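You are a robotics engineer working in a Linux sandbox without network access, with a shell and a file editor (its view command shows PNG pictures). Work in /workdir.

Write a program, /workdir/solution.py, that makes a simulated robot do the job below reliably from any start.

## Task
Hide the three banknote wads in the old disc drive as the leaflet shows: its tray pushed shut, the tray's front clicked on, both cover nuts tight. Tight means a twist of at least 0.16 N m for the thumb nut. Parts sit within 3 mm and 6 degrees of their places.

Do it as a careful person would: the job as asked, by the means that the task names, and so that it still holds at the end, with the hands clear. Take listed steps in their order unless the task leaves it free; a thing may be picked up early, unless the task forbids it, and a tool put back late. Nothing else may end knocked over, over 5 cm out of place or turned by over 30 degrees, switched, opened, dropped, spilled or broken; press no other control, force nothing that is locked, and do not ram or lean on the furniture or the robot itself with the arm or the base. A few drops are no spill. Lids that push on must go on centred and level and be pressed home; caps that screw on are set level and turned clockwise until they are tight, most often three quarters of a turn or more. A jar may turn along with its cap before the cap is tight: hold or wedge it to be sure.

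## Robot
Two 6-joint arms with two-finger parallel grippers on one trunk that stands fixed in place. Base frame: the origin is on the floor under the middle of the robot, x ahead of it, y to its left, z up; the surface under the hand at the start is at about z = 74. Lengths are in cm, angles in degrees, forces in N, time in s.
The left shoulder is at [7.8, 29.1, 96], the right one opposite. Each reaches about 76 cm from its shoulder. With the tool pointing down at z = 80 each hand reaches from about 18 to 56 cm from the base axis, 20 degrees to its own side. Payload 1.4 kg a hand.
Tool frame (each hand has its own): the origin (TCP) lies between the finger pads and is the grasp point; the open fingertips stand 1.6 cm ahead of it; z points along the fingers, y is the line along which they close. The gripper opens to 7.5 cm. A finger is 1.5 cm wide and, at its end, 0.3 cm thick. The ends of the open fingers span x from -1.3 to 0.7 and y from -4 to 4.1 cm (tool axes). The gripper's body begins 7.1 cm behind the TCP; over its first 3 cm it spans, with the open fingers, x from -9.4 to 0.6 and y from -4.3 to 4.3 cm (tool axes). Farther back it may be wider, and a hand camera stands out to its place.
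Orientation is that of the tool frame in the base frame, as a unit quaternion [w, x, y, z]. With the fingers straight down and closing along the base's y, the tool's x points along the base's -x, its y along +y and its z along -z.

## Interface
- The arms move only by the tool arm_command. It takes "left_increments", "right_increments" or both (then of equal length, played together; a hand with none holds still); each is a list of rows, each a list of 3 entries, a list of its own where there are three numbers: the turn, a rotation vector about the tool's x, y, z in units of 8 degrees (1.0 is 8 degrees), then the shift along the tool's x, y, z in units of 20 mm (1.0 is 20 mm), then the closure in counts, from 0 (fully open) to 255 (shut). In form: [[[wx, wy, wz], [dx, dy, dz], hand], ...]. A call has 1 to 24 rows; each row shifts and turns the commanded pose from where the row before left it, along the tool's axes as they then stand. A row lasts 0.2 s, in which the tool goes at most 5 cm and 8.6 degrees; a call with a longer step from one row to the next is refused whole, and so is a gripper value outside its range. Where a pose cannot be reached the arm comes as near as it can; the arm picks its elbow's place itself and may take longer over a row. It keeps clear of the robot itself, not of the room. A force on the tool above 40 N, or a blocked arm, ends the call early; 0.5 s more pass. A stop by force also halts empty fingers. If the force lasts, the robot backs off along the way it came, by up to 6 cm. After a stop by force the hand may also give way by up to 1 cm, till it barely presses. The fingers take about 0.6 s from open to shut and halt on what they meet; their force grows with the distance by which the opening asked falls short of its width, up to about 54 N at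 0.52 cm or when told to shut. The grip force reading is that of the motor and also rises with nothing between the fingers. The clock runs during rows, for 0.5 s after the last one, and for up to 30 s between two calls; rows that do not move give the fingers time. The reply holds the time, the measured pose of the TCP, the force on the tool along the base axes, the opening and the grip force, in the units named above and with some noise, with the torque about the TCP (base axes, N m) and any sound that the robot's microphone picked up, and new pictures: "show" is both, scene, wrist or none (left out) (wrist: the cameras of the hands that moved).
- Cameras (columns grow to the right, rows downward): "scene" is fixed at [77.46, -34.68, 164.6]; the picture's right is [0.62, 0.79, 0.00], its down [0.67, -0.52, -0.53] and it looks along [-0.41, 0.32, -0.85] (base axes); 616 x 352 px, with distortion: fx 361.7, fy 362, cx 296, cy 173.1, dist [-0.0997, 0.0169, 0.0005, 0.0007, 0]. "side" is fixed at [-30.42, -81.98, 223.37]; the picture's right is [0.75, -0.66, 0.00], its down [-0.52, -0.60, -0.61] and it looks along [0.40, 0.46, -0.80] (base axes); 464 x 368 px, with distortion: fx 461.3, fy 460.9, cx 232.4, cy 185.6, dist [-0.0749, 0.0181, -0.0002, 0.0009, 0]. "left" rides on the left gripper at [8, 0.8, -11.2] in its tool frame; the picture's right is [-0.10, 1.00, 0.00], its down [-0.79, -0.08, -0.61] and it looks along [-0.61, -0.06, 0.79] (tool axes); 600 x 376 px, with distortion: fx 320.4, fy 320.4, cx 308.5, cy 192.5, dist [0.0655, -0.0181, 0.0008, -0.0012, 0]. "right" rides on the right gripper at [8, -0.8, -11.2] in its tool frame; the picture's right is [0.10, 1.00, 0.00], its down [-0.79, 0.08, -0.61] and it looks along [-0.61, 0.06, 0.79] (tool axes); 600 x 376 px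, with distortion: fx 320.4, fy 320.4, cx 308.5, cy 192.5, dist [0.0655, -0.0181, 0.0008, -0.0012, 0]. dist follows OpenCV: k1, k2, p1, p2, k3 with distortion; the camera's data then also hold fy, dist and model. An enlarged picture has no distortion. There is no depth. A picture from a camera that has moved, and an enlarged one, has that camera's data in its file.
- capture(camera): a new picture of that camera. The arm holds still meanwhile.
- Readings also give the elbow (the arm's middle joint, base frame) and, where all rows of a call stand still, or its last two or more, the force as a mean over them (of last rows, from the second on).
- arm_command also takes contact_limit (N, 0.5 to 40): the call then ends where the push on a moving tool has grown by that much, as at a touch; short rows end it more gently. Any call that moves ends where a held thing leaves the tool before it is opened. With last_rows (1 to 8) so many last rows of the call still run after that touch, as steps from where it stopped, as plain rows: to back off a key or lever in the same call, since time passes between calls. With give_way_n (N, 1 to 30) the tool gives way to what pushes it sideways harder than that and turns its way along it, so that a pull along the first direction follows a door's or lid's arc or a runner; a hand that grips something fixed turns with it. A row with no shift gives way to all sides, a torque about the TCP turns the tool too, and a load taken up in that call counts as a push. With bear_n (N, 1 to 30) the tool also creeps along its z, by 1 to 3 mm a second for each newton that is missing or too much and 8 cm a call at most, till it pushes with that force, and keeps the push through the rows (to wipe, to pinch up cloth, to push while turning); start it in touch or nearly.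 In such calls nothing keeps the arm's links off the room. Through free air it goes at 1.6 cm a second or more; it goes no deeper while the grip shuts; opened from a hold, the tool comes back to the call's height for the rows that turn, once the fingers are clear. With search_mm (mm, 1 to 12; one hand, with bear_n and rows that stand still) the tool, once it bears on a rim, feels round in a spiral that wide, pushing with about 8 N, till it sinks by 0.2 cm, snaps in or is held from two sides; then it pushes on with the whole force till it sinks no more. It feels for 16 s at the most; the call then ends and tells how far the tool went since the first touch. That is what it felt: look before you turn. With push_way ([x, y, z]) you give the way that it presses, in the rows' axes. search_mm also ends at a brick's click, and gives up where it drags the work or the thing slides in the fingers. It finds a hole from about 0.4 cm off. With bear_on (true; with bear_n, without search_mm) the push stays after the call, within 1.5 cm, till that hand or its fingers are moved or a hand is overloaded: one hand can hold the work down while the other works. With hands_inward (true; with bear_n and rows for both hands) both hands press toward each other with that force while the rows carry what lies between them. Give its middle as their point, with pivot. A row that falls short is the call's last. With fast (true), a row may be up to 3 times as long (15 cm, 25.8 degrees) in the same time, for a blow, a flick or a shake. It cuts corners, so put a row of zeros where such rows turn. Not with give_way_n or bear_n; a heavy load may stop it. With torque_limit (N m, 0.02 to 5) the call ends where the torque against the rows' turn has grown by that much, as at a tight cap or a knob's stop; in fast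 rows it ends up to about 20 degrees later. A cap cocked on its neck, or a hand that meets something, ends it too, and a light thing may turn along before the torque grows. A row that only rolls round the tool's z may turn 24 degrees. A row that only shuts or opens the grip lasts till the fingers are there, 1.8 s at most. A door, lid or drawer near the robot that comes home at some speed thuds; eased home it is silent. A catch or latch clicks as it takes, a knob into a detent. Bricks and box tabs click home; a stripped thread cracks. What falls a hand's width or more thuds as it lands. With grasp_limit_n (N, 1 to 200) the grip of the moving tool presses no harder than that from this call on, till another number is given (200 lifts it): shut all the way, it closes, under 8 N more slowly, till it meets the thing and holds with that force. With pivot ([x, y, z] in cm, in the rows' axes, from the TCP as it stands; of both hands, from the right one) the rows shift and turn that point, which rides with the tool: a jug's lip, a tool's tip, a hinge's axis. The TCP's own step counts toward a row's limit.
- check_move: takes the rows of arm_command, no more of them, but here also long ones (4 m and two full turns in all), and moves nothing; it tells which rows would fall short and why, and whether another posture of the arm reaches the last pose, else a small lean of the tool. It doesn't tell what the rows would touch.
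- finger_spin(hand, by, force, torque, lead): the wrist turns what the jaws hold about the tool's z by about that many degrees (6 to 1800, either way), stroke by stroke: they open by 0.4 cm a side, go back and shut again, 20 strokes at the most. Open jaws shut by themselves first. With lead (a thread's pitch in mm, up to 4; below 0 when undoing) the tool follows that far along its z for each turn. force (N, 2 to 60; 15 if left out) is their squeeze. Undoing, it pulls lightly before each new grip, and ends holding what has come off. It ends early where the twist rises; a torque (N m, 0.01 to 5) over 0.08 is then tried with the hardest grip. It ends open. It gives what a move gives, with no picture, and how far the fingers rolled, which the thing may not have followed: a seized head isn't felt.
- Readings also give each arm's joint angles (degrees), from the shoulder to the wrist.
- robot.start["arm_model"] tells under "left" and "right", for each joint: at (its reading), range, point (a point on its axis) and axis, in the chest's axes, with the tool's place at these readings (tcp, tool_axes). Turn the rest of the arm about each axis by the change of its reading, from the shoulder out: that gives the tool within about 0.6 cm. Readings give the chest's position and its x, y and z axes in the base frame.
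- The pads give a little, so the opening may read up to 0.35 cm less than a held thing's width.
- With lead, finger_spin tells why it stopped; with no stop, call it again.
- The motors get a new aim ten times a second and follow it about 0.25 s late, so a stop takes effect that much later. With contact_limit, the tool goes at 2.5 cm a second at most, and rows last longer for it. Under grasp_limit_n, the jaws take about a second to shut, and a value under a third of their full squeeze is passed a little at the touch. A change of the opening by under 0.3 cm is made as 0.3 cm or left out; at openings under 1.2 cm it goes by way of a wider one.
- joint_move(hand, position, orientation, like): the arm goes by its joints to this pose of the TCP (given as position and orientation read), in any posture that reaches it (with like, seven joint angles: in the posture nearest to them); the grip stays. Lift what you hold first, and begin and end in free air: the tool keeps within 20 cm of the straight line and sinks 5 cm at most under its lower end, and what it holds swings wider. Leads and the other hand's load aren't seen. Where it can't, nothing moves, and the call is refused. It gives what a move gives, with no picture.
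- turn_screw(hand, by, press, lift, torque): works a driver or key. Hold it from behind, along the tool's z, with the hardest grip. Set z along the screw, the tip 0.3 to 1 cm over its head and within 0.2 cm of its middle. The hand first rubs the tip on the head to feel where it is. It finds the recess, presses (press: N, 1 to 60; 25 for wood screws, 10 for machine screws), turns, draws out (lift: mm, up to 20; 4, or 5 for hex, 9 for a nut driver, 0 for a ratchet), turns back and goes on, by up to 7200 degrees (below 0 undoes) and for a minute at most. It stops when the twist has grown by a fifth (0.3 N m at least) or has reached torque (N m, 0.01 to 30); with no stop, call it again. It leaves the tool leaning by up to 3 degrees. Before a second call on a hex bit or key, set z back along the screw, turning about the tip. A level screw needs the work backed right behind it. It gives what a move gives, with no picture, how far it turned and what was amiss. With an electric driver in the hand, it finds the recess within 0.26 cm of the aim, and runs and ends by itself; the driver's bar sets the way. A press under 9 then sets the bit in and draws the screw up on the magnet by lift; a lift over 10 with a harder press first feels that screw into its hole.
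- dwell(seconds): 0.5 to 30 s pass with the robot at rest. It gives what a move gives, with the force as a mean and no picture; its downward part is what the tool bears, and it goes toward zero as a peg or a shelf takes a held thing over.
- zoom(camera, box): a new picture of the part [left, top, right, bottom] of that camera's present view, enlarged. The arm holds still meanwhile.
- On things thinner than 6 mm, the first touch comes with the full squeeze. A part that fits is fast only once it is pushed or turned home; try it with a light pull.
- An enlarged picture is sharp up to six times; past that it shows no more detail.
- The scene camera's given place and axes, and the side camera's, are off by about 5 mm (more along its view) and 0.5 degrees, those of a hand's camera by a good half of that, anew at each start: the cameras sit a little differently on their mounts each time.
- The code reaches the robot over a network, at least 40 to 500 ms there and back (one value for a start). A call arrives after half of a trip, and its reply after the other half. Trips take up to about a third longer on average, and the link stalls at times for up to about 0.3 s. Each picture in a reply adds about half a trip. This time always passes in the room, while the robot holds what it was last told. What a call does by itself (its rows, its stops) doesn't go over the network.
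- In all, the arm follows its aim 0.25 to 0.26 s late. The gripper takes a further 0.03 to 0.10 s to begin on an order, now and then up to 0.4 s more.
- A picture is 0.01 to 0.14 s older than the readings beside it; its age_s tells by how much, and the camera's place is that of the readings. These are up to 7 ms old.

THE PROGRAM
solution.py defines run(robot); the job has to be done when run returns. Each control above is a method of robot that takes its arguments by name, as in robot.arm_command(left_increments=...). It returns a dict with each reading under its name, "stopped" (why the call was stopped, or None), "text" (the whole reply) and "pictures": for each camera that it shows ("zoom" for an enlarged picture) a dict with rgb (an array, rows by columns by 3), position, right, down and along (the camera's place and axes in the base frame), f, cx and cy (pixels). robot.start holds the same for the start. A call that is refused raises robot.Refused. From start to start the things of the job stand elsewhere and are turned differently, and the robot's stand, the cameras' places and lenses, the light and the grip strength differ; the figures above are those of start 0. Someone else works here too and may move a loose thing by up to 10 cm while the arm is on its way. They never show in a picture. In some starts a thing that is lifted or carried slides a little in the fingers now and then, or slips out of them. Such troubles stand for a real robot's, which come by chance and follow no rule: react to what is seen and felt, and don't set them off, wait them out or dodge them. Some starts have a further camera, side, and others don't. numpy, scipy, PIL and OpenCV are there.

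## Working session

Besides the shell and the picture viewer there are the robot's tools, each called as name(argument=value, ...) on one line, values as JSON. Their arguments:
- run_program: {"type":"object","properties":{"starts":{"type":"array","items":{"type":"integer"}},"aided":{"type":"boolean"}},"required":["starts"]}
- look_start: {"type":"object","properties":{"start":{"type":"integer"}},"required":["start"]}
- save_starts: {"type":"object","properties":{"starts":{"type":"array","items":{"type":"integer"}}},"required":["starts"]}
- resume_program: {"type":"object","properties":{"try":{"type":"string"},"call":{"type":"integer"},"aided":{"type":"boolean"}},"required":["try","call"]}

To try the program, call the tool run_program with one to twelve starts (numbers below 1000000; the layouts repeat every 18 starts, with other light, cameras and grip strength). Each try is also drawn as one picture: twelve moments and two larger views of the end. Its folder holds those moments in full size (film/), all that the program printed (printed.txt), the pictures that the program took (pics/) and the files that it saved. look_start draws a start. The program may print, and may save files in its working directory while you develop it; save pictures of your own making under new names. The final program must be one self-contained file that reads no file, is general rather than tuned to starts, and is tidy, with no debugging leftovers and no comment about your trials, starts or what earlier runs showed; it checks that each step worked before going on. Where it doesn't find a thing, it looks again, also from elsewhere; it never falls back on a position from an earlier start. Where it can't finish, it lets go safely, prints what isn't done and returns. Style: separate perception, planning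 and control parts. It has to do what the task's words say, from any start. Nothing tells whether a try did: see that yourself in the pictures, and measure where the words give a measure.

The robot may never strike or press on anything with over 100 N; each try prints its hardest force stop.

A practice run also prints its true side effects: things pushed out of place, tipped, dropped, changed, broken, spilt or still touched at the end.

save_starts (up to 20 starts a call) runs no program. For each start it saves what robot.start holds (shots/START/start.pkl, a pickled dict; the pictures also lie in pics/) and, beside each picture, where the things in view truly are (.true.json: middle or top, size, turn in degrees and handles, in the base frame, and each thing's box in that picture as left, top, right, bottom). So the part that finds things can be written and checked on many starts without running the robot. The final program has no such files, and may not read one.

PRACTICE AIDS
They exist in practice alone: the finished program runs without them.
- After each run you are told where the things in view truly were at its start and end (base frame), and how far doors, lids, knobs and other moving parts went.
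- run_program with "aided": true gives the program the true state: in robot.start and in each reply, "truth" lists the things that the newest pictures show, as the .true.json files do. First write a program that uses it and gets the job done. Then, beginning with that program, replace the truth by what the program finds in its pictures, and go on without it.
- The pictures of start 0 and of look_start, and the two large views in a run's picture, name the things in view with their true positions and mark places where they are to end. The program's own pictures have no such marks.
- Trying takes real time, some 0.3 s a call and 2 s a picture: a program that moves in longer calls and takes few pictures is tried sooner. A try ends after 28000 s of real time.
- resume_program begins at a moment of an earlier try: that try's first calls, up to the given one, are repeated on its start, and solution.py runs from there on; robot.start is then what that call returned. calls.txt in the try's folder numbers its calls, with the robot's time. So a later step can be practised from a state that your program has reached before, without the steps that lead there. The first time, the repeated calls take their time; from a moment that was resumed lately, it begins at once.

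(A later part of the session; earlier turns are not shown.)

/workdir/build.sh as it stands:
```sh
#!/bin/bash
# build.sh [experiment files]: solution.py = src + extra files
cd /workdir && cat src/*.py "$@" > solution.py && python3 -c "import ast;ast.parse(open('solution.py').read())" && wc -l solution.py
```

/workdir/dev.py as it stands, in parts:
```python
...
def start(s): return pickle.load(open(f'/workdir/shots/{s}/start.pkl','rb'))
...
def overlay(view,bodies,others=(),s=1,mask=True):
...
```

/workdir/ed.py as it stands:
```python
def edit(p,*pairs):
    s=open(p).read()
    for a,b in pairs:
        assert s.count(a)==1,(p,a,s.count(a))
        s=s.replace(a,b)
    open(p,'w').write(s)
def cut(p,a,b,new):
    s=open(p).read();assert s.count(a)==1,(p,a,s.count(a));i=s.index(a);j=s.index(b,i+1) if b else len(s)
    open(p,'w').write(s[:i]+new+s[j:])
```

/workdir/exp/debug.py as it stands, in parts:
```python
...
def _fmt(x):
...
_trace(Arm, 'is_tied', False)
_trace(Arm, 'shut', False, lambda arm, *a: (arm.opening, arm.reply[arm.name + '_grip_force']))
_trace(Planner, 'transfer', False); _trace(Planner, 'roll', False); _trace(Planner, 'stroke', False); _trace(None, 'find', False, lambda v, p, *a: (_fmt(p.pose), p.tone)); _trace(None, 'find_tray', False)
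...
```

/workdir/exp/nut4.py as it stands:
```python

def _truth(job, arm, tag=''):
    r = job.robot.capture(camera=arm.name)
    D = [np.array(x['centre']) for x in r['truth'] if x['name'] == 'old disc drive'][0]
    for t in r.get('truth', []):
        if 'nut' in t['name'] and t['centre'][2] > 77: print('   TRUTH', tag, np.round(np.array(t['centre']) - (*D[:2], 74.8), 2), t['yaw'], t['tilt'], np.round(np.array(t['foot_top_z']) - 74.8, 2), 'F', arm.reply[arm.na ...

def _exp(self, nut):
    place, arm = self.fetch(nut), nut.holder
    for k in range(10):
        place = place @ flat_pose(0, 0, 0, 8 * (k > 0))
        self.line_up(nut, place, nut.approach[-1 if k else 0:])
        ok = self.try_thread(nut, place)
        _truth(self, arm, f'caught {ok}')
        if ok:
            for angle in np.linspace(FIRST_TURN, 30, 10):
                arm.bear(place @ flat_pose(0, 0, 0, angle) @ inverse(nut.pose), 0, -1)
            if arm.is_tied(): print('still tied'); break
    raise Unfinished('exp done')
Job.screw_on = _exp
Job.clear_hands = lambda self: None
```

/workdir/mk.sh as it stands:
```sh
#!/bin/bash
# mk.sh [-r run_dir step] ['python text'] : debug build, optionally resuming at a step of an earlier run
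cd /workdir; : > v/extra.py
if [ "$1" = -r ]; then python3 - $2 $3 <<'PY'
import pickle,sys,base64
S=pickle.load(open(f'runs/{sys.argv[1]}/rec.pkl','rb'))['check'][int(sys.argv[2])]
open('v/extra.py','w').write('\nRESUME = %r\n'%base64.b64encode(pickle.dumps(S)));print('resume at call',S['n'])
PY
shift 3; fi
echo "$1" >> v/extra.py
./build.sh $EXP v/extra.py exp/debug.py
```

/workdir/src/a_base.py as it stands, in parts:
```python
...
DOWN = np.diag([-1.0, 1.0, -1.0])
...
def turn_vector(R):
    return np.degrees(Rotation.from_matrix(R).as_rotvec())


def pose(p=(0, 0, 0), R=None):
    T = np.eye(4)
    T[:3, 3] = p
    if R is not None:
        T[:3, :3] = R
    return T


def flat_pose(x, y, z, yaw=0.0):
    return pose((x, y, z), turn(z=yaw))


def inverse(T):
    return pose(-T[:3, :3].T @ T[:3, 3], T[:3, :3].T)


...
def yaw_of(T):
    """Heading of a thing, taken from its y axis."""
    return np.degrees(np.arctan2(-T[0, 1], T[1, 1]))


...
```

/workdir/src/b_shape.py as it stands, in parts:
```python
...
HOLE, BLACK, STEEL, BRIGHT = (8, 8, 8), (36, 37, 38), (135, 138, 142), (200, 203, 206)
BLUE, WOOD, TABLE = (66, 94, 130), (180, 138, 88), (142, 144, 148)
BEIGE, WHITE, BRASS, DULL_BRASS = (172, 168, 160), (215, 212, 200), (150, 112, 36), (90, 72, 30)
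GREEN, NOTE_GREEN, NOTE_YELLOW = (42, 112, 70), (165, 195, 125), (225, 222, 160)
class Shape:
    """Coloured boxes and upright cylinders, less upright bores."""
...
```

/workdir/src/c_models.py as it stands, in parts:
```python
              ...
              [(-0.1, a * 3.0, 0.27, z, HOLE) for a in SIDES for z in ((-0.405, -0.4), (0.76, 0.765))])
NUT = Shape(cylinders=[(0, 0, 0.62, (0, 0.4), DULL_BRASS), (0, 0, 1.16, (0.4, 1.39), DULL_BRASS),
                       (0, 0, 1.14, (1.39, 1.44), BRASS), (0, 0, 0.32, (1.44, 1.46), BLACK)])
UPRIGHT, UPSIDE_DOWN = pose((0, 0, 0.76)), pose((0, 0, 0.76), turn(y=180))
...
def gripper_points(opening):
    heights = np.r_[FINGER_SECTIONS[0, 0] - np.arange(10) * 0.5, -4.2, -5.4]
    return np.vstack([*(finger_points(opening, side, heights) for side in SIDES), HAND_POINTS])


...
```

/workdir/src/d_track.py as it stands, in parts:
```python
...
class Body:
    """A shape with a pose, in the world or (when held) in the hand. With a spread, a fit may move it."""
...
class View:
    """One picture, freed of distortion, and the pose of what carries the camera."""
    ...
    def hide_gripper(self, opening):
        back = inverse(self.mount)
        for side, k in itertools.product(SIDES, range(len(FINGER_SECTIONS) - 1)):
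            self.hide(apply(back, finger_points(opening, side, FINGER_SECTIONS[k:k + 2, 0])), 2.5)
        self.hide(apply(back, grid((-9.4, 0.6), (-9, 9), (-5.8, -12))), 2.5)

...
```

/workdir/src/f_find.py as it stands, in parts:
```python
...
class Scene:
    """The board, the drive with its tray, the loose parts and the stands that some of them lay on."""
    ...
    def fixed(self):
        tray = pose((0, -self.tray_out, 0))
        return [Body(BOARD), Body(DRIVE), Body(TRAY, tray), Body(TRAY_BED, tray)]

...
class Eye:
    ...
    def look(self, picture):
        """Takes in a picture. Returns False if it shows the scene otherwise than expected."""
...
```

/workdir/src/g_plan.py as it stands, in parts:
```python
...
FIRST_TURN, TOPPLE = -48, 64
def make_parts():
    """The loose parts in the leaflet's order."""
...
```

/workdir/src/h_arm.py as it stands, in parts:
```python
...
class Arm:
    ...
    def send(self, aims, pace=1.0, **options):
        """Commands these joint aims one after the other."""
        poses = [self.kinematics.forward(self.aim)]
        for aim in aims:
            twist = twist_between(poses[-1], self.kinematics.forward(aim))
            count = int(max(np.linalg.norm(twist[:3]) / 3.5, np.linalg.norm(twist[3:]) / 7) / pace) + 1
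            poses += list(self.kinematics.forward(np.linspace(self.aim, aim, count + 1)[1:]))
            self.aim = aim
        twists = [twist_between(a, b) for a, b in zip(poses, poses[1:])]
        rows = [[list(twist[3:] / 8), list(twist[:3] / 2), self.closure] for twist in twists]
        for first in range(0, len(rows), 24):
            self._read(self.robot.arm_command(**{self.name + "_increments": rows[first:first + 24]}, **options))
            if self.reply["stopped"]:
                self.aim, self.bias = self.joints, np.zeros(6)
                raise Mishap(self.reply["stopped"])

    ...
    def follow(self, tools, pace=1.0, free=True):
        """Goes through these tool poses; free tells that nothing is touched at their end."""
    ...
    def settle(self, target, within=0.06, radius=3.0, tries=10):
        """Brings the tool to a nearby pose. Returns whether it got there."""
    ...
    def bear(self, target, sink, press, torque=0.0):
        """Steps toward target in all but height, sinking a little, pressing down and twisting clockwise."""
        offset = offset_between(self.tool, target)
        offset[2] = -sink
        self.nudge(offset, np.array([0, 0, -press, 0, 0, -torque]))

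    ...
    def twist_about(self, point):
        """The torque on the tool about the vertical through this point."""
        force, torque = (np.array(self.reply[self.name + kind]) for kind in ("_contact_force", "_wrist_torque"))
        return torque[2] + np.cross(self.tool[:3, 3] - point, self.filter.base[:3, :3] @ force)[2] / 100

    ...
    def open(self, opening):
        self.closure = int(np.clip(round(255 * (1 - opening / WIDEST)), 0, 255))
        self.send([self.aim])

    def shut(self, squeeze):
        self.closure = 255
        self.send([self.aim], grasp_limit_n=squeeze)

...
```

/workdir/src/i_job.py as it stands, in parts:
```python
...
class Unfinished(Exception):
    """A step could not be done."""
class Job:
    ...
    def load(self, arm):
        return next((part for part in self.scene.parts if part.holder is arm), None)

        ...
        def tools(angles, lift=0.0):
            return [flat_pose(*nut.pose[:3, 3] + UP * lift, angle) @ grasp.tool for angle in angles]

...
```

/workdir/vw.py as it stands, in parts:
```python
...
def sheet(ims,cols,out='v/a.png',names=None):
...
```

```bash
cd /workdir && cut -c1-220 runs/022_start12/printed.txt | grep -n "look" | sed -n 4,22p; cat > t_nut.py <<'EOF'
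from dev import *
ims=[];names=[]
R=pickle.load(open(f'runs/{sys.argv[1]}/rec.pkl','rb'));P=make_parts()
for L in R['log']:
    if str(L['n']) in sys.argv[2:]:
        pic=R['calls'][L['k']][2]['pictures'][L['arm']]
        v=View(pic,L['carrier'],L['mount']);v.hide_gripper(L['opening']);S=Scene([]);S.tray_out=0
        im=overlay(v,S.fixed()+[Body(P[i].shape,T,held=h) for i,T,h,m,s in L['notes']],s=5)
        ims.append(im[130*5:210*5,262*5:342*5]);names.append(L['n'])
        print(L['n'],[(T[:3,3],turn_vector(T[:3,:3]@DOWN)) for i,T,h,m,s in L['notes'] if h])
sheet(ims,4,names=names)
EOF
python3 t_nut.py 022_start12 $(cut -c1-220 runs/022_start12/printed.txt | grep "look" | sed -n 4,11p | awk '{print $1}')
```

```text
12: 235        look right 0.70 [-0.   -0.   -0.    0.01 -0.   -0.05] front:0.78/15 cover:0.70/5 nut*:0.82/41[-13.79 -19.49 2.83 y-0.2 t0.5] nut:0.77/59
16: 238      look right 0.81 [-0.16  0.02 -0.11 -0.43  0.14  0.34] wad:0.92/38 wad:0.83/29 cover:0.87/46 nut*:0.78/41[-5.21 8.93 7.57 y-149.4 t0.5]
18: 241      look right 0.85 [-0.01  0.    0.01 -0.03  0.04 -0.06] wad:0.91/32 wad:0.77/12 cover:0.88/48 nut*:0.77/41[-5.08 8.54 6.44 y-150.5 t0.7]
20: 243      look right 0.85 [ 0.03 -0.1  -0.07 -0.15  0.08 -0.12] wad:0.91/32 wad:0.60/4 cover:0.87/43 nut*:0.77/41[-5.14 8.70 5.54 y-150.0 t0.4]
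28: 292      look right 0.79 [ 0.15 -0.03  0.07  0.07 -0.2  -0.15] wad:0.93/51 wad:0.83/39 cover:0.67/56 nut*:0.73/40[-4.78 9.27 6.51 y-140.4 t2.1]
30: 296      look right 0.86 [ 0.   -0.08 -0.06 -0.04  0.09 -0.03] wad:0.89/28 cover:0.90/38 nut*:0.78/39[-4.88 8.55 5.48 y-152.2 t8.0]
32: 307      look right 0.86 [-0.04 -0.02 -0.   -0.14  0.    0.01] wad:0.92/47 wad:0.83/38 cover:0.90/43 nut*:0.83/39[-5.49 8.28 5.44 y-149.5 t0.8]
34: 318      look right 0.86 [-0.01  0.03  0.01  0.02 -0.04  0.1 ] wad:0.93/53 wad:0.82/41 cover:0.89/41 nut*:0.84/39[-5.43 8.38 5.43 y-146.9 t0.7]
42: 346      look right 0.81 [-0.15  0.06 -0.06 -0.08  0.17  0.34] wad:0.79/23 cover:0.82/59 nut*:0.85/39[-4.84 8.35 6.20 y166.7 t1.5]
44: 350      look right 0.87 [ 0.07 -0.09 -0.06 -0.22 -0.13 -0.12] wad:0.95/85 wad:0.85/73 cover:0.87/58 nut*:0.85/39[-5.36 8.40 5.46 y-135.9 t0.4]
46: 361      look right 0.87 [-0.03  0.05  0.01  0.04  0.    0.01] wad:0.95/86 wad:0.86/80 cover:0.82/57 nut*:0.82/39[-5.17 8.75 5.47 y-134.2 t0.2]
53: 379      look right 0.75 [-0.13  0.09 -0.01  0.02  0.16  0.23] wad:0.86/30 cover:0.77/58 nut*:0.78/39[-4.48 8.62 5.92 y177.8 t1.9]
55: 383      look right 0.84 [ 0.06 -0.09 -0.08 -0.26 -0.1  -0.  ] wad:0.94/94 wad:0.86/80 cover:0.78/46 nut*:0.74/39[-6.54 9.57 5.41 y-131.7 t1.8]
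57: 394      look right 0.84 [-0.02  0.    0.01 -0.01  0.06 -0.07] wad:0.95/93 wad:0.83/61 cover:0.80/55 nut*:0.78/39[-5.98 8.58 5.49 y-132.4 t0.5]
59: 405      look right 0.85 [ 0.01 -0.   -0.01  0.01 -0.02 -0.03] wad:0.95/92 wad:0.83/60 cover:0.80/58 nut*:0.77/39[-5.57 8.29 5.42 y-132.7 t0.9]
68: 464      look right 0.86 [ 0.01 -0.    0.04  0.03 -0.02  0.02] wad:0.88/22 cover:0.88/46 nut*:0.76/39[-4.69 7.69 7.09 y-168.7 t4.1]
70: 468      look right 0.83 [-0.09 -0.04 -0.03 -0.22  0.08  0.13] wad:0.91/31 wad:0.82/26 cover:0.86/39 nut*:0.78/40[-5.32 8.81 5.41 y-154.3 t2.9]
72: 479      look right 0.87 [ 0.13 -0.02  0.   -0.02 -0.23 -0.06] wad:0.92/38 wad:0.83/32 cover:0.94/38 nut*:0.75/40[-5.04 8.49 5.26 y-151.6 t0.6]
74: 490      look right 0.81 [ 0.13 -0.03 -0.02  0.02 -0.18 -0.21] wad:0.94/74 wad:0.79/43 cover:0.78/43 nut*:0.79/40[-7.38 7.10 5.43 y-149.6 t4.9]
235 [(array([-0.06,  0.01,  1.86]), array([  0.07,  -0.3 , -60.04]))]
238 [(array([-0.07,  0.01,  1.86]), array([  0.04,  -0.28, -60.04]))]
241 [(array([-0.07,  0.01,  1.86]), array([  0.02,  -0.23, -60.04]))]
243 [(array([-0.07,  0.01,  1.86]), array([  0.01,  -0.18, -60.04]))]
292 [(array([-0.04,  0.  ,  1.88]), array([  0.01,  -0.14, -60.04]))]
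296 [(array([ 0.34, -0.02,  1.62]), array([ -4.13,   6.84, -59.93]))]
307 [(array([ 0.34, -0.02,  1.63]), array([ -4.09,   6.76, -59.93]))]
318 [(array([ 0.33, -0.02,  1.63]), array([ -4.08,   6.73, -59.93]))]
```

View /workdir/v/a.png

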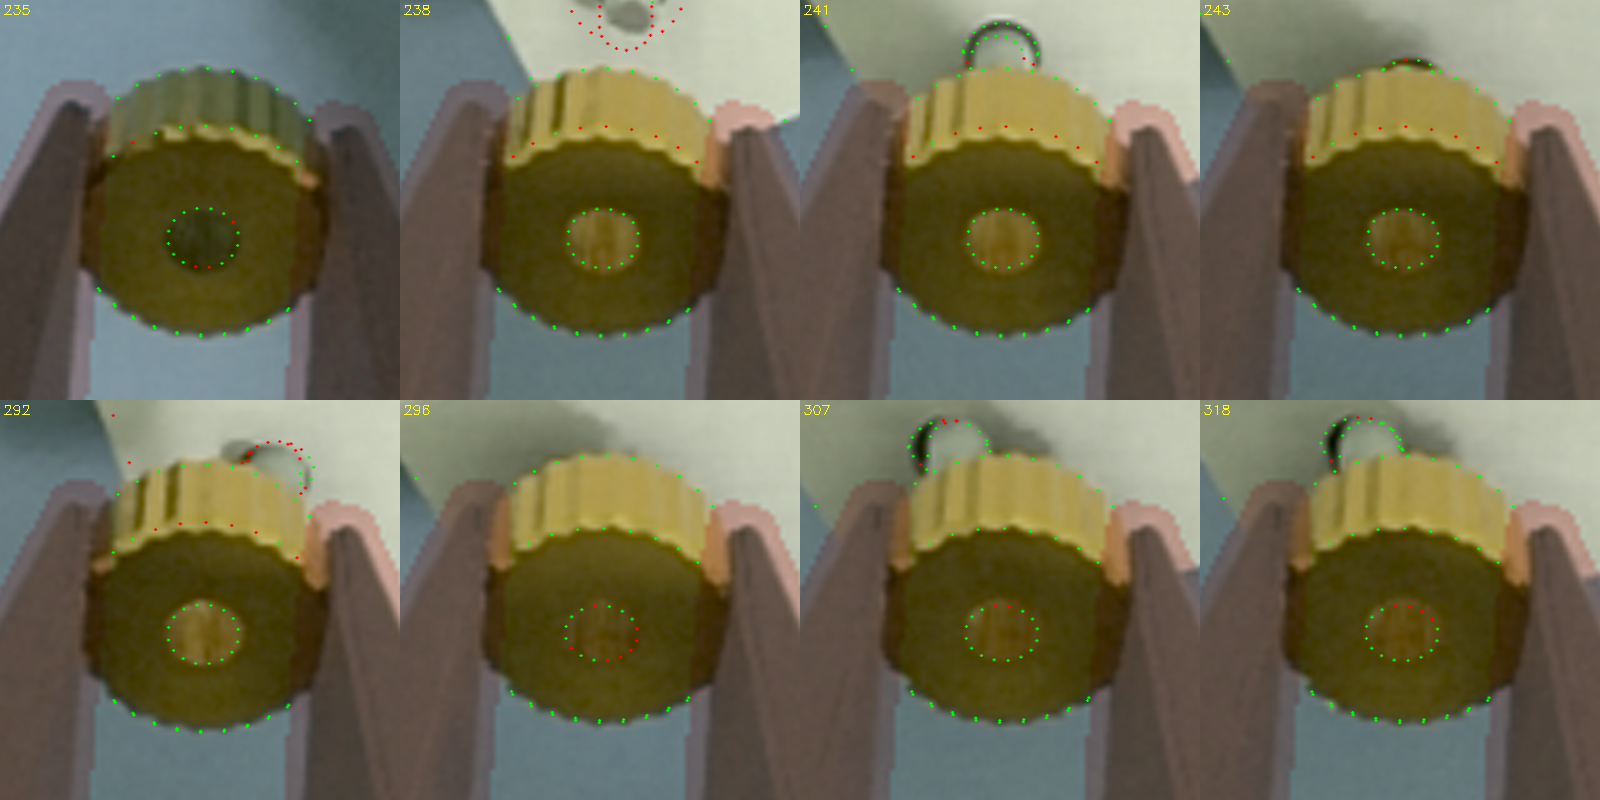

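```bash
cd /workdir && python3 - <<'EOF'
from ed import *
edit('src/c_models.py',('''NUT = Shape(cylinders=[(0, 0, 0.62, (0, 0.4), DULL_BRASS), (0, 0, 1.16, (0.4, 1.39), DULL_BRASS),
                       (0, 0, 1.14, (1.39, 1.44), BRASS), (0, 0, 0.32, (1.44, 1.46), BLACK)])''',
'''NUT = Shape(cylinders=[(0, 0, 0.62, (0, 0.4), BRASS), (0, 0, 1.16, (0.4, 1.39), BRASS), (0, 0, 0.33, (1.46, 1.47), BLACK)])'''))
edit('src/b_shape.py',('BEIGE, WHITE, BRASS, DULL_BRASS = (172, 168, 160), (215, 212, 200), (150, 112, 36), (90, 72, 30)','BEIGE, WHITE, BRASS = (172, 168, 160), (215, 212, 200), (120, 92, 32)'))
edit('src/h_arm.py',('''        for aim in aims:
            twist''','''        for aim in np.clip(aims, *(self.kinematics.limits + (0.7, -0.7)).T):
            twist'''))
edit('exp/nut4.py',("        place = place @ flat_pose(0, 0, 0, 8 * (k > 0))\n",""),("np.linspace(FIRST_TURN, 30, 10)","np.linspace(FIRST_TURN, 12, 8)"),("range(10)","range(12)"))
EOF
python3 -c "
from dev import *
S=start(0);print(S['arm_model']['right']['range'])"
cat t_find.py | head -40
EXP=exp/nut4.py ./mk.sh -r 017_start12 8 'LAST=8'
```

```text
[[-148.0, 173.0], [-88.0, 118.0], [0.0, 0.0], [2.0, 175.0], [-88.0, 88.0], [2.0, 178.0], [-118.0, 118.0]]
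from dev import *
class R: pass
for s in map(int,sys.argv[1:]):
    st=start(s);T=truth(s);O=np.r_[[x for x in T if x['name']=='old disc drive'][0]['centre'][:2],74.8]
    t=time.time();S=Scene(make_parts());r=R();r.start=st
    W,m=locate_board(st['pictures']['scene'],S)
    arms=[Arm(r,h,W) for h in ('left','right')];E=[Eye(a,S,st['pictures'][a.name]) for a in arms]
    ok=[e.look(st['pictures'][e.arm.name]) for e in E];o=[f'{m:.2f} '+' '.join('%.2f'%e.match for e in E)]
    for i in (5,2,0,1,3,4,6,7):
        p=S.parts[i]
        for e in E:
            if e.find(p,(-3.5,-3),(20,42)):break
        else: o.append(p.name+' NONE');continue
        k=min(T,key=lambda x:np.linalg.norm(np.array(x['centre'][:2])-O[:2]-p.pose[:2,3]));d=p.pose[:3,3]-np.r_[np.array(k['centre'][:2])-O[:2],0]
        n=p.name.split()[-1]
        x=f"{n}{'' if n in k['name'] and np.hypot(*d[:2])<1 else ' WRONG '+str(p.pose[:3,3].round())} {np.hypot(*d[:2]):.1f} z{d[2]:.1f}"
        if n!='nut':x+=f" y{wrap(yaw_of(p.pose)-k.get('yaw',0)-90):.0f}"
        if n=='front':x+=f" t{tilt_of(p.pose):.0f}/{k.get('tilt')} {p.tone}"
        if n=='wad':x+=f" {k['name'][0]}{p.tone}"
        o.append(x)
    print(s,round(time.time()-t),' | '.join(o),flush=True)
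resume at call 221
2020 solution.py
```

resume_program(try="017_start12", call=221, aided=true)

```text
start 12: the program ran to its end; ended at 751 s after 532 calls; force stops 0; side effects: drive nut is still touched; picture: runs/023_start12/film.png
truly, at the start (base frame, cm): green banknote wad middle [28.7, 23.5, 75.3], turned 134.0 degrees; green banknote wad middle [30.6, 14.5, 75.3], turned -90.0 degrees; dummy circuit card middle [47.3, -40.5, 76.1], turned -90.0 degrees; slim banknote wad middle [32.3, -40.0, 75.8], turned -90.0 degrees; drive cover middle [45.3, 18.1, 76.1], turned -90.0 degrees; tray front middle [29.2, -7.0, 75.6], turned 180.0 degrees; thumb nut middle [29.3, -20.5, 75.5], turned -90.0 degrees; thumb nut middle [29.3, -26.5, 75.5], turned -90.0 degrees; old drive tray middle [43.3, -22.8, 78.0], slid to 12.5 (shut 0.0, open 12.5); blue parts board middle [39.8, -10.0, 74.8], turned -90.0 degrees; old disc drive middle [43.3, -7.0, 77.3], turned -90.0 degrees; disc drive leaflet middle [70.6, -10.9, 87.3], turned -86.0 degrees
truly, at the end (base frame, cm): green banknote wad middle [28.6, 23.6, 75.3], turned 135.0 degrees; green banknote wad middle [30.6, 14.6, 75.4], turned -90.0 degrees; dummy circuit card middle [47.3, -40.4, 76.1], turned -90.0 degrees; slim banknote wad middle [32.3, -39.9, 75.8], turned -90.0 degrees; drive cover middle [43.1, -6.6, 79.1], turned -90.0 degrees; tray front middle [43.1, -17.4, 78.3], turned -90.0 degrees; thumb nut middle [29.2, -20.4, 75.5], turned -90.0 degrees; thumb nut middle [38.0, 2.1, 81.4], turned 126.0 degrees; old disc drive middle [43.1, -6.7, 77.3], turned -90.0 degrees; blue parts board middle [39.6, -9.8, 74.8], turned -90.0 degrees; disc drive leaflet middle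 [70.6, -10.9, 87.3], turned -86.0 degrees
truly, parts that move: old drive tray slides from 0 (shut) to 125 (open) mm: 125 at the start, 0 to 125 on the way, 0 at the end
 0.07] tool [-5.27 8.90 6.85 y102.3 t179.3] op 2.18 53.1 [43.1 -6.8 77.4]
 673    is_tied  -> False (3) 
 673    line_up thumb nut [-5.20 8.70 4.40 y-150.0 t0.0] [[0.   0.   1.05]]
 674      look right 0.86 [ 0.   -0.05 -0.03 -0.09  0.03 -0.  ] wad:0.95/55 wad:0.87/52 cover:0.81/56 nut*:0.88/25[-5.05 9.13 6.53 y-137.8 t1.4]
 675      settle [-5.41 8.83 7.17 y150.2 t179.3] 0.15 1.16 3 -> True (1) [-0.01 -0.03 -0.03 -0.16  0.12  0.36]
 676      look right 0.87 [ 0.01 -0.01  0.   -0.03 -0.02 -0.05] wad:0.92/29 wad:0.78/15 cover:0.92/38 nut*:0.82/25[-5.17 8.82 5.57 y-150.2 t0.3]
 677      settle [-5.42 8.83 7.16 y150.2 t179.3] 0.06 1.16 -> True (1) [-0.01  0.01  0.01  0.07 -0.07 -0.14]
 678      look right 0.87 [-0.05  0.02 -0.   -0.02  0.05  0.04] wad:0.92/27 wad:0.82/13 cover:0.93/35 nut*:0.84/25[-5.17 8.70 5.44 y-149.8 t0.1]
 678    try_thread thumb nut [-5.20 8.70 4.40 y-150.0 t0.0]
 691      lower [-5.42 8.83 6.61 y150.2 t179.2] 0 0.06 -> 0.17 (13) [ 0.04 -0.02 -0.17  0.17 -0.18 -0.08]
 703      is_tied  -> True (4) 
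 703    try_thread  -> True (25) 
   TRUTH caught True [-5.2  8.7  5.7] 66.0 0 [5.  6.5] F [0.3, 0.1, -5.0] [0.05, 0.01, 0.0] tool [-5.29 8.98 6.81 y102.1 t179.4] op 2.18 53.2 [43.1 -6.7 77.4]
 714    is_tied  -> False (2) 
 714    line_up thumb nut [-5.20 8.70 4.40 y-150.0 t0.0] [[0.   0.   1.05]]
 715      look right 0.84 [-0.02  0.04 -0.01  0.05  0.03  0.09] wad:0.95/55 wad:0.83/44 cover:0.81/52 nut*:0.84/25[-5.07 8.79 5.95 y-137.8 t0.9]
 716      settle [-5.42 8.83 7.16 y150.2 t179.2] 0.15 1.16 3 -> True (1) [-0.07 -0.05 -0.05 -0.04  0.3  -0.18]
 717      look right 0.88 [ 0.05 -0.1  -0.03 -0.14 -0.04 -0.18] wad:0.93/28 wad:0.80/13 cover:0.94/37 nut*:0.87/25[-5.02 8.70 5.57 y-149.9 t0.5]
 719      settle [-5.43 8.84 7.16 y150.2 t179.2] 0.06 1.16 -> True (2) [ 0.03 -0.   -0.04  0.06 -0.04  0.05]
 720      look right 0.88 [ 0.01  0.02  0.01  0.04 -0.02  0.04] wad:0.92/28 wad:0.80/15 cover:0.94/38 nut*:0.86/25[-5.18 8.69 5.50 y-150.0 t0.0]
 720    try_thread thumb nut [-5.20 8.70 4.40 y-150.0 t0.0]
 730      lower [-5.43 8.84 6.60 y150.2 t179.1] 0 0.06 -> 0.18 (10) [-0.02  0.05 -0.18  0.22  0.1   0.03]
 742      is_tied  -> True (4) 
 742    try_thread  -> True (22) 
   TRUTH caught True [-5.2  8.6  5.7] 67.0 0 [5.  6.5] F [-0.3, -0.3, -6.0] [-0.02, 0.03, -0.02] tool [-5.36 9.02 6.84 y102.6 t179.1] op 2.18 52.8 [43.1 -6.7 77.4]
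 753    is_tied  -> False (2) 
Stopped: exp done. Not done: first nut tight
 753  clear_hands 
===== end 753 cpu 9
```

```bash
cd /workdir && cut -c1-200 $(ls -d runs/* | tail -1)/printed.txt | grep "TRUTH\|stroke\|SOUND\|STOP\|Error\|lower\|still" | head -64
```

```text
 265      lower [-5.25 8.73 6.70 y150.2 t179.8] 0 0.06 -> 0.14 (14) [-0.01  0.03 -0.14  0.36 -0.38  0.05]
   TRUTH caught True [-5.3  8.7  5.8] 68.0 0 [5.  6.5] F [-0.7, -0.9, -6.0] [0.04, 0.04, 0.02] tool [-5.20 8.73 6.97 y102.3 t179.7] op 2.18 53.0 [43.3 -6.9 77.4]
 317      lower [-5.27 8.75 6.69 y150.2 t179.8] 0 0.06 -> 0.13 (22) [-0.01 -0.01 -0.13  0.01 -0.16  0.03]
   TRUTH caught True [-5.2  8.7  5.8] 66.0 0 [5.1 6.6] F [-2.4, -3.5, -5.5] [0.11, -0.01, -0.01] tool [-5.20 8.83 6.92 y102.6 t179.7] op 2.18 52.6 [43.2 -6.8 77.4]
 357      lower [-5.33 8.78 6.71 y150.2 t179.8] 0 0.06 -> 0.12 (9) [-0.04  0.03 -0.12  0.21 -0.16  0.06]
   TRUTH caught True [-5.2  8.7  5.8] 66.0 0 [5.  6.5] F [1.9, 1.1, -5.1] [0.03, 0.14, 0.0] tool [-5.19 8.90 6.93 y102.6 t179.7] op 2.18 53.2 [43.2 -6.8 77.4]
 403      lower [-5.34 8.78 6.69 y150.2 t179.8] 0 0.06 -> 0.10 (15) [ 0.02  0.01 -0.1   0.23 -0.23 -0.03]
   TRUTH caught True [-5.2  8.7  5.8] 67.0 0 [5.  6.5] F [-0.3, -0.6, -5.3] [0.05, 0.11, 0.04] tool [-5.29 8.90 6.93 y103.1 t179.8] op 2.18 53.2 [43.1 -6.8 77.4]
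 443      lower [-5.36 8.79 6.67 y150.2 t179.6] 0 0.06 -> 0.13 (8) [ 0.01  0.03 -0.13  0.34 -0.15  0.09]
   TRUTH caught True [-5.2  8.7  5.8] 66.0 0 [5.1 6.6] F [0.5, -1.0, -5.2] [0.13, 0.1, 0.05] tool [-5.31 9.01 6.96 y102.3 t179.8] op 2.18 53.0 [43.1 -6.8 77.4]
 487      lower [-5.37 8.80 6.66 y150.2 t179.5] 0 0.06 -> 0.16 (14) [-0.01  0.07 -0.16  0.39 -0.34  0.17]
   TRUTH caught True [-5.2  8.7  5.7] 67.0 0 [5.  6.5] F [-1.7, -1.0, -6.2] [0.06, 0.01, -0.02] tool [-5.30 8.88 6.88 y102.9 t179.8] op 2.18 53.5 [43.1 -6.8 77.4]
 537      lower [-5.39 8.81 6.66 y150.2 t179.5] 0 0.06 -> 0.16 (24) [ 0.03  0.02 -0.16  0.2  -0.06 -0.  ]
   TRUTH caught True [-5.2  8.6  5.7] 66.0 0 [5.  6.5] F [-0.1, -0.2, -5.8] [0.03, -0.07, 0.0] tool [-5.22 8.91 6.88 y102.3 t179.5] op 2.18 53.3 [43.1 -6.7 77.4]
 574      lower [-5.41 8.83 6.66 y150.2 t179.5] 0 0.06 -> 0.16 (7) [ 0.04  0.02 -0.16  0.27 -0.13  0.06]
   TRUTH caught True [-5.2  8.6  5.7] 66.0 0 [5.  6.5] F [0.5, 1.1, -4.5] [-0.01, -0.03, 0.03] tool [-5.27 8.96 6.86 y102.0 t179.5] op 2.18 53.2 [43.1 -6.7 77.4]
 607      lower [-5.41 8.83 6.64 y150.2 t179.4] 0 0.06 -> 0.15 (6) [-0.05  0.07 -0.15  0.33 -0.09  0.05]
   TRUTH caught True [-5.2  8.7  5.8] 66.0 0 [5.  6.5] F [-0.4, -0.3, -5.1] [0.03, 0.02, 0.01] tool [-5.30 8.88 6.87 y102.2 t179.6] op 2.18 53.0 [43.1 -6.8 77.4]
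 649      lower [-5.41 8.83 6.62 y150.2 t179.3] 0 0.06 -> 0.12 (10) [-0.01  0.08 -0.12  0.2   0.05  0.01]
   TRUTH caught True [-5.2  8.7  5.7] 66.0 0 [5.  6.5] F [0.1, -0.5, -5.1] [0.01, 0.04, 0.07] tool [-5.27 8.90 6.85 y102.3 t179.3] op 2.18 53.1 [43.1 -6.8 77.4]
 691      lower [-5.42 8.83 6.61 y150.2 t179.2] 0 0.06 -> 0.17 (13) [ 0.04 -0.02 -0.17  0.17 -0.18 -0.08]
   TRUTH caught True [-5.2  8.7  5.7] 66.0 0 [5.  6.5] F [0.3, 0.1, -5.0] [0.05, 0.01, 0.0] tool [-5.29 8.98 6.81 y102.1 t179.4] op 2.18 53.2 [43.1 -6.7 77.4]
 730      lower [-5.43 8.84 6.60 y150.2 t179.1] 0 0.06 -> 0.18 (10) [-0.02  0.05 -0.18  0.22  0.1   0.03]
   TRUTH caught True [-5.2  8.6  5.7] 67.0 0 [5.  6.5] F [-0.3, -0.3, -6.0] [-0.02, 0.03, -0.02] tool [-5.36 9.02 6.84 y102.6 t179.1] op 2.18 52.8 [43.1 -6.7 77.4]
```

```bash
cd /workdir && cat > exp/nut5.py <<'EOF'

def _truth(job, arm, tag=''):
    r = job.robot.capture(camera=arm.name)
    D = [x for x in r['truth'] if x['name'] == 'old disc drive'][0]
    for t in r.get('truth', []):
        if 'nut' in t['name'] and t['centre'][2] > 77: print('   TRUTH', tag, np.round(np.array(t['centre']) - (*D['centre'][:2], 74.8), 2), t['yaw'], t['tilt'], np.round(np.array(t['foot_top_z']) - 74.8, 2), 'F', arm.reply[arm.name + '_contact_force'], arm.reply[arm.name + '_wrist_torque'], 'tool', _fmt(arm.tool), 'op', arm.opening, arm.reply[arm.name + '_grip_force'], D['centre'], D['yaw'])

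def _tighten(self, nut, arm, grasp, heading, tools):
    _truth(self, arm, 'slipped')
    arm.open(grasp.wide)
    now = yaw_of(arm.tool @ inverse(grasp.tool))
    arm.follow(tools(np.linspace(now, heading - 20, 30)))
    self.look(arm)
    arm.settle(*tools([heading - 20]), 0.1, 1, 4)
    arm.shut(60)
    for torque in np.repeat(np.arange(0, 1.3, 0.1), 2):
        now = yaw_of(arm.tool @ inverse(grasp.tool))
        arm.bear(*tools([now - 1]), 0.02, 2, torque)
        _truth(self, arm, 'torque %.2f read %.2f' % (torque, arm.twist_about(nut.pose[:3, 3])))
    raise Unfinished('exp done')
Job.tighten = _tighten
Job.clear_hands = lambda self: None
EOF
EXP=exp/nut5.py ./mk.sh -r 017_start12 8 'LAST=8'
```

```text
resume at call 221
2022 solution.py
```

resume_program(try="017_start12", call=221, aided=true)

```text
start 12: the program ran to its end; ended at 748 s after 312 calls; force stops 0; side effects: drive nut is still touched; picture: runs/024_start12/film.png
truly, at the start (base frame, cm): green banknote wad middle [28.7, 23.5, 75.3], turned 134.0 degrees; green banknote wad middle [30.6, 14.5, 75.3], turned -90.0 degrees; dummy circuit card middle [47.3, -40.5, 76.1], turned -90.0 degrees; slim banknote wad middle [32.3, -40.0, 75.8], turned -90.0 degrees; drive cover middle [45.3, 18.1, 76.1], turned -90.0 degrees; tray front middle [29.2, -7.0, 75.6], turned 180.0 degrees; thumb nut middle [29.3, -20.5, 75.5], turned -90.0 degrees; thumb nut middle [29.3, -26.5, 75.5], turned -90.0 degrees; old drive tray middle [43.3, -22.8, 78.0], slid to 12.5 (shut 0.0, open 12.5); blue parts board middle [39.8, -10.0, 74.8], turned -90.0 degrees; old disc drive middle [43.3, -7.0, 77.3], turned -90.0 degrees; disc drive leaflet middle [70.6, -10.9, 87.3], turned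 -86.0 degrees
truly, at the end (base frame, cm): green banknote wad middle [28.7, 23.6, 75.3], turned 134.0 degrees; green banknote wad middle [30.6, 14.6, 75.3], turned -90.0 degrees; dummy circuit card middle [47.3, -40.4, 76.1], turned -90.0 degrees; slim banknote wad middle [32.3, -39.9, 75.8], turned -90.0 degrees; drive cover middle [43.3, -6.7, 79.1], turned -90.0 degrees; tray front middle [43.2, -17.6, 78.3], turned -90.0 degrees; thumb nut middle [29.3, -20.4, 75.5], turned -90.0 degrees; thumb nut middle [38.1, 1.8, 79.9], turned 80.0 degrees; old disc drive middle [43.3, -6.9, 77.3], turned -90.0 degrees; old drive tray middle [43.3, -10.2, 78.0], slid to 0.0 (shut 0.0, open 12.5); blue parts board middle [39.8, -9.9, 74.8], turned -90.0 degrees; disc drive leaflet middle [70.6, -10.9, 87.3], turned -86.0 degrees
truly, parts that move: old drive tray slides from 0 (shut) to 125 (open) mm: 125 at the start, 0 to 125 on the way, 0 at the end
9] F [-3.7, 1.0, 2.3] [0.04, -0.06, 0.42] tool [-5.38 8.71 6.12 y26.8 t179.6] op 2.18 53.1 [43.3, -6.9, 77.3] -90.0
   TRUTH torque 0.60 read 0.41 [-5.2  8.7  5.1] 98.0 0 [4.4 5.9] F [-3.2, 1.3, 2.6] [0.08, 0.0, 0.41] tool [-5.38 8.69 6.12 y25.2 t179.3] op 2.21 53.2 [43.3, -6.9, 77.3] -90.0
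   TRUTH torque 0.70 read 0.34 [-5.2  8.7  5.1] 96.0 0 [4.4 5.9] F [-0.4, -0.8, 3.7] [0.15, 0.14, 0.34] tool [-5.36 8.68 6.13 y23.0 t179.4] op 2.21 53.0 [43.3, -6.9, 77.3] -90.0
   TRUTH torque 0.70 read 0.41 [-5.2  8.7  5.1] 94.0 0 [4.4 5.9] F [1.0, -1.8, 1.9] [0.18, 0.11, 0.41] tool [-5.34 8.69 6.16 y20.7 t179.4] op 2.21 53.5 [43.3, -6.9, 77.3] -90.0
   TRUTH torque 0.80 read 0.40 [-5.2  8.7  5.1] 92.0 0 [4.4 5.9] F [-1.0, 0.6, 1.5] [0.19, 0.22, 0.4] tool [-5.38 8.70 6.11 y18.2 t179.5] op 2.21 52.9 [43.3, -6.9, 77.3] -90.0
   TRUTH torque 0.80 read 0.44 [-5.2  8.7  5.1] 91.0 0 [4.4 5.9] F [-0.4, -0.8, 3.2] [0.22, 0.15, 0.44] tool [-5.35 8.71 6.11 y16.0 t179.3] op 2.21 52.9 [43.3, -6.9, 77.3] -90.0
   TRUTH torque 0.90 read 0.49 [-5.2  8.7  5.1] 88.0 0 [4.4 5.9] F [-3.4, 1.5, 1.2] [-0.07, 0.09, 0.49] tool [-5.39 8.72 6.10 y13.3 t179.5] op 2.21 53.2 [43.3, -6.9, 77.3] -90.0
   TRUTH torque 0.90 read 0.53 [-5.2  8.7  5.1] 86.0 0 [4.4 5.9] F [-5.0, 3.0, 2.5] [-0.16, -0.06, 0.53] tool [-5.42 8.74 6.09 y10.9 t179.6] op 2.21 52.5 [43.3, -6.9, 77.3] -90.0
   TRUTH torque 1.00 read 0.50 [-5.2  8.7  5.1] 84.0 0 [4.4 5.9] F [-1.3, 0.8, 2.3] [0.06, 0.14, 0.5] tool [-5.42 8.73 6.11 y8.1 t179.3] op 2.21 53.0 [43.3, -6.9, 77.3] -90.0
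   TRUTH torque 1.00 read 0.63 [-5.2  8.7  5.1] 83.0 0 [4.4 5.9] F [1.3, -2.1, 2.2] [0.24, 0.14, 0.63] tool [-5.36 8.72 6.13 y5.5 t179.4] op 2.21 52.9 [43.3, -6.9, 77.3] -90.0
   TRUTH torque 1.10 read 0.54 [-5.2  8.7  5.1] 82.0 0 [4.4 5.9] F [-2.6, 0.8, 2.8] [0.06, 0.13, 0.54] tool [-5.40 8.75 6.10 y1.9 t179.5] op 2.24 52.5 [43.3, -6.9, 77.3] -90.0
   TRUTH torque 1.10 read 0.60 [-5.2  8.7  5.1] 81.0 0 [4.4 5.9] F [-4.4, 2.3, 2.6] [0.12, 0.07, 0.6] tool [-5.36 8.72 6.07 y-1.8 t179.1] op 2.24 52.8 [43.3, -6.9, 77.3] -90.0
   TRUTH torque 1.20 read 0.46 [-5.2  8.7  5.1] 81.0 0 [4.4 5.9] F [-1.0, 1.4, 3.6] [0.05, 0.08, 0.46] tool [-5.40 8.75 6.06 y-7.1 t179.2] op 2.28 52.8 [43.3, -6.9, 77.3] -90.0
   TRUTH torque 1.20 read 0.32 [-5.2  8.7  5.1] 80.0 0 [4.4 5.9] F [-0.3, -0.3, 3.9] [0.3, 0.05, 0.32] tool [-5.35 8.73 6.08 y-12.8 t178.9] op 2.28 53.6 [43.3, -6.9, 77.3] -90.0
Stopped: exp done. Not done: first nut tight
 533  clear_hands 
===== end 533 cpu 8
```

```bash
cd /workdir && cut -c1-220 $(ls -d runs/* | tail -1)/printed.txt | grep "TRUTH\|stroke\|SOUND\|STOP\|Error\|lower\|still\|TWIST" | head -64
```

```text
 256        lower [-5.33 8.78 6.76 y150.0 t179.9] 0 0.06 -> 0.26 (8) [ 0.01 -0.02 -0.26  0.34  0.07 -0.16]
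 280        lower [-5.36 8.81 6.76 y150.0 t179.9] 0 0.06 -> 0.31 (7) [-0.07 -0.06 -0.31 -0.15  0.16  0.08]
 326        lower [-5.49 8.84 6.70 y150.0 t177.1] 0 0.06 -> 0.46 (24) [-0.06  0.04 -0.46  0.07  0.09 -0.04]
 341    stroke thumb nut -> (<left p0 h-0 w2.3> 60 150) (0) 
TWIST 0.03602894948081692 2.24 [-5.27  8.62  4.99]
TWIST 0.059927557886366785 2.24 [-5.19  8.67  5.  ]
TWIST 0.0645098282454227 2.24 [-5.2   8.65  4.94]
TWIST 0.04794675597112999 2.24 [-5.19  8.66  4.91]
TWIST 0.0685426568339403 2.24 [-5.2   8.68  4.88]
TWIST 0.026203793371959674 2.24 [-5.2   8.65  4.84]
TWIST 0.023415705821354563 2.24 [-5.19  8.65  4.81]
TWIST 0.06377084064499962 2.24 [-5.19  8.66  4.78]
TWIST 0.04812873034152982 2.24 [-5.19  8.66  4.74]
TWIST 0.050987908987379656 2.24 [-5.19  8.66  4.69]
TWIST 0.05172573328426402 2.24 [-5.24  8.64  4.64]
TWIST 0.015634910457324482 2.24 [-5.21  8.68  4.62]
TWIST 0.02971370717547937 2.24 [-5.2   8.66  4.58]
TWIST 0.08574746235760515 2.24 [-5.19  8.67  4.54]
TWIST 0.17970563785178942 2.31 [-5.21  8.66  4.49]
 474    STOPPED stopped in row 24 (left hand): the held thing left the tool; the commanded pose is now the measured one
   TRUTH slipped [-5.2  8.7  5.1] 108.0 0 [4.4 5.9] F [1.0, -1.7, -0.2] [-0.05, -0.02, 0.01] tool [-4.66 7.27 6.22 y-60.1 t176.4] op 0.0 0.0 [43.3, -6.9, 77.3] -90.0
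   TRUTH torque 0.00 read 0.11 [-5.2  8.7  5.1] 108.0 0 [4.4 5.9] F [-1.4, 0.7, 1.8] [0.06, 0.06, 0.11] tool [-5.27 8.71 6.19 y39.5 t179.8] op 2.21 52.4 [43.3, -6.9, 77.3] -90.0
   TRUTH torque 0.00 read 0.11 [-5.2  8.7  5.1] 108.0 0 [4.4 5.9] F [-1.5, 1.5, 1.4] [0.12, 0.06, 0.11] tool [-5.32 8.70 6.16 y39.3 t179.7] op 2.21 52.5 [43.3, -6.9, 77.3] -90.0
   TRUTH torque 0.10 read 0.23 [-5.2  8.7  5.1] 108.0 0 [4.4 5.9] F [-3.4, 1.5, 1.8] [0.0, -0.05, 0.23] tool [-5.28 8.75 6.19 y39.0 t179.8] op 2.21 53.2 [43.3, -6.9, 77.3] -90.0
   TRUTH torque 0.10 read 0.15 [-5.2  8.7  5.1] 108.0 0 [4.4 5.9] F [-3.2, 1.3, 2.4] [0.06, 0.13, 0.15] tool [-5.38 8.63 6.15 y38.6 t179.7] op 2.21 53.2 [43.3, -6.9, 77.3] -90.0
   TRUTH torque 0.20 read 0.16 [-5.2  8.7  5.1] 108.0 0 [4.4 5.9] F [-0.2, -0.7, 2.7] [0.05, 0.06, 0.16] tool [-5.24 8.75 6.19 y38.1 t179.9] op 2.21 53.1 [43.3, -6.9, 77.3] -90.0
   TRUTH torque 0.20 read 0.28 [-5.2  8.7  5.1] 108.0 0 [4.4 5.9] F [0.1, -1.4, 2.1] [0.08, 0.08, 0.28] tool [-5.31 8.68 6.18 y37.4 t179.9] op 2.21 53.4 [43.3, -6.9, 77.3] -90.0
   TRUTH torque 0.30 read 0.27 [-5.2  8.7  5.1] 107.0 0 [4.4 5.9] F [-3.2, 1.1, 1.2] [-0.02, -0.03, 0.27] tool [-5.34 8.69 6.14 y35.9 t179.9] op 2.21 52.9 [43.3, -6.9, 77.3] -90.0
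   TRUTH torque 0.30 read 0.22 [-5.2  8.7  5.1] 106.0 0 [4.4 5.9] F [-2.9, 1.7, 2.6] [-0.03, 0.0, 0.22] tool [-5.36 8.67 6.13 y34.6 t179.8] op 2.21 52.6 [43.3, -6.9, 77.3] -90.0
   TRUTH torque 0.40 read 0.20 [-5.2  8.7  5.1] 105.0 0 [4.4 5.9] F [-1.0, -0.2, 2.2] [0.16, 0.28, 0.2] tool [-5.34 8.66 6.13 y33.3 t179.7] op 2.18 52.7 [43.3, -6.9, 77.3] -90.0
   TRUTH torque 0.40 read 0.24 [-5.2  8.7  5.1] 104.0 0 [4.4 5.9] F [-2.8, 1.2, 2.7] [0.09, 0.04, 0.24] tool [-5.37 8.68 6.13 y32.0 t179.7] op 2.18 52.7 [43.3, -6.9, 77.3] -90.0
   TRUTH torque 0.50 read 0.24 [-5.2  8.7  5.1] 103.0 0 [4.4 5.9] F [-0.4, 0.2, 1.7] [0.22, 0.24, 0.24] tool [-5.35 8.68 6.13 y30.6 t179.6] op 2.18 53.1 [43.3, -6.9, 77.3] -90.0
   TRUTH torque 0.50 read 0.32 [-5.2  8.7  5.1] 101.0 0 [4.4 5.9] F [1.0, -0.8, 2.2] [0.17, 0.2, 0.32] tool [-5.35 8.66 6.16 y28.9 t179.5] op 2.18 52.9 [43.3, -6.9, 77.3] -90.0
   TRUTH torque 0.60 read 0.42 [-5.2  8.7  5.1] 99.0 0 [4.4 5.9] F [-3.7, 1.0, 2.3] [0.04, -0.06, 0.42] tool [-5.38 8.71 6.12 y26.8 t179.6] op 2.18 53.1 [43.3, -6.9, 77.3] -90.0
   TRUTH torque 0.60 read 0.41 [-5.2  8.7  5.1] 98.0 0 [4.4 5.9] F [-3.2, 1.3, 2.6] [0.08, 0.0, 0.41] tool [-5.38 8.69 6.12 y25.2 t179.3] op 2.21 53.2 [43.3, -6.9, 77.3] -90.0
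   TRUTH torque 0.70 read 0.34 [-5.2  8.7  5.1] 96.0 0 [4.4 5.9] F [-0.4, -0.8, 3.7] [0.15, 0.14, 0.34] tool [-5.36 8.68 6.13 y23.0 t179.4] op 2.21 53.0 [43.3, -6.9, 77.3] -90.0
   TRUTH torque 0.70 read 0.41 [-5.2  8.7  5.1] 94.0 0 [4.4 5.9] F [1.0, -1.8, 1.9] [0.18, 0.11, 0.41] tool [-5.34 8.69 6.16 y20.7 t179.4] op 2.21 53.5 [43.3, -6.9, 77.3] -90.0
   TRUTH torque 0.80 read 0.40 [-5.2  8.7  5.1] 92.0 0 [4.4 5.9] F [-1.0, 0.6, 1.5] [0.19, 0.22, 0.4] tool [-5.38 8.70 6.11 y18.2 t179.5] op 2.21 52.9 [43.3, -6.9, 77.3] -90.0
   TRUTH torque 0.80 read 0.44 [-5.2  8.7  5.1] 91.0 0 [4.4 5.9] F [-0.4, -0.8, 3.2] [0.22, 0.15, 0.44] tool [-5.35 8.71 6.11 y16.0 t179.3] op 2.21 52.9 [43.3, -6.9, 77.3] -90.0
   TRUTH torque 0.90 read 0.49 [-5.2  8.7  5.1] 88.0 0 [4.4 5.9] F [-3.4, 1.5, 1.2] [-0.07, 0.09, 0.49] tool [-5.39 8.72 6.10 y13.3 t179.5] op 2.21 53.2 [43.3, -6.9, 77.3] -90.0
   TRUTH torque 0.90 read 0.53 [-5.2  8.7  5.1] 86.0 0 [4.4 5.9] F [-5.0, 3.0, 2.5] [-0.16, -0.06, 0.53] tool [-5.42 8.74 6.09 y10.9 t179.6] op 2.21 52.5 [43.3, -6.9, 77.3] -90.0
   TRUTH torque 1.00 read 0.50 [-5.2  8.7  5.1] 84.0 0 [4.4 5.9] F [-1.3, 0.8, 2.3] [0.06, 0.14, 0.5] tool [-5.42 8.73 6.11 y8.1 t179.3] op 2.21 53.0 [43.3, -6.9, 77.3] -90.0
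   TRUTH torque 1.00 read 0.63 [-5.2  8.7  5.1] 83.0 0 [4.4 5.9] F [1.3, -2.1, 2.2] [0.24, 0.14, 0.63] tool [-5.36 8.72 6.13 y5.5 t179.4] op 2.21 52.9 [43.3, -6.9, 77.3] -90.0
   TRUTH torque 1.10 read 0.54 [-5.2  8.7  5.1] 82.0 0 [4.4 5.9] F [-2.6, 0.8, 2.8] [0.06, 0.13, 0.54] tool [-5.40 8.75 6.10 y1.9 t179.5] op 2.24 52.5 [43.3, -6.9, 77.3] -90.0
   TRUTH torque 1.10 read 0.60 [-5.2  8.7  5.1] 81.0 0 [4.4 5.9] F [-4.4, 2.3, 2.6] [0.12, 0.07, 0.6] tool [-5.36 8.72 6.07 y-1.8 t179.1] op 2.24 52.8 [43.3, -6.9, 77.3] -90.0
   TRUTH torque 1.20 read 0.46 [-5.2  8.7  5.1] 81.0 0 [4.4 5.9] F [-1.0, 1.4, 3.6] [0.05, 0.08, 0.46] tool [-5.40 8.75 6.06 y-7.1 t179.2] op 2.28 52.8 [43.3, -6.9, 77.3] -90.0
   TRUTH torque 1.20 read 0.32 [-5.2  8.7  5.1] 80.0 0 [4.4 5.9] F [-0.3, -0.3, 3.9] [0.3, 0.05, 0.32] tool [-5.35 8.73 6.08 y-12.8 t178.9] op 2.28 53.6 [43.3, -6.9, 77.3] -90.0
```

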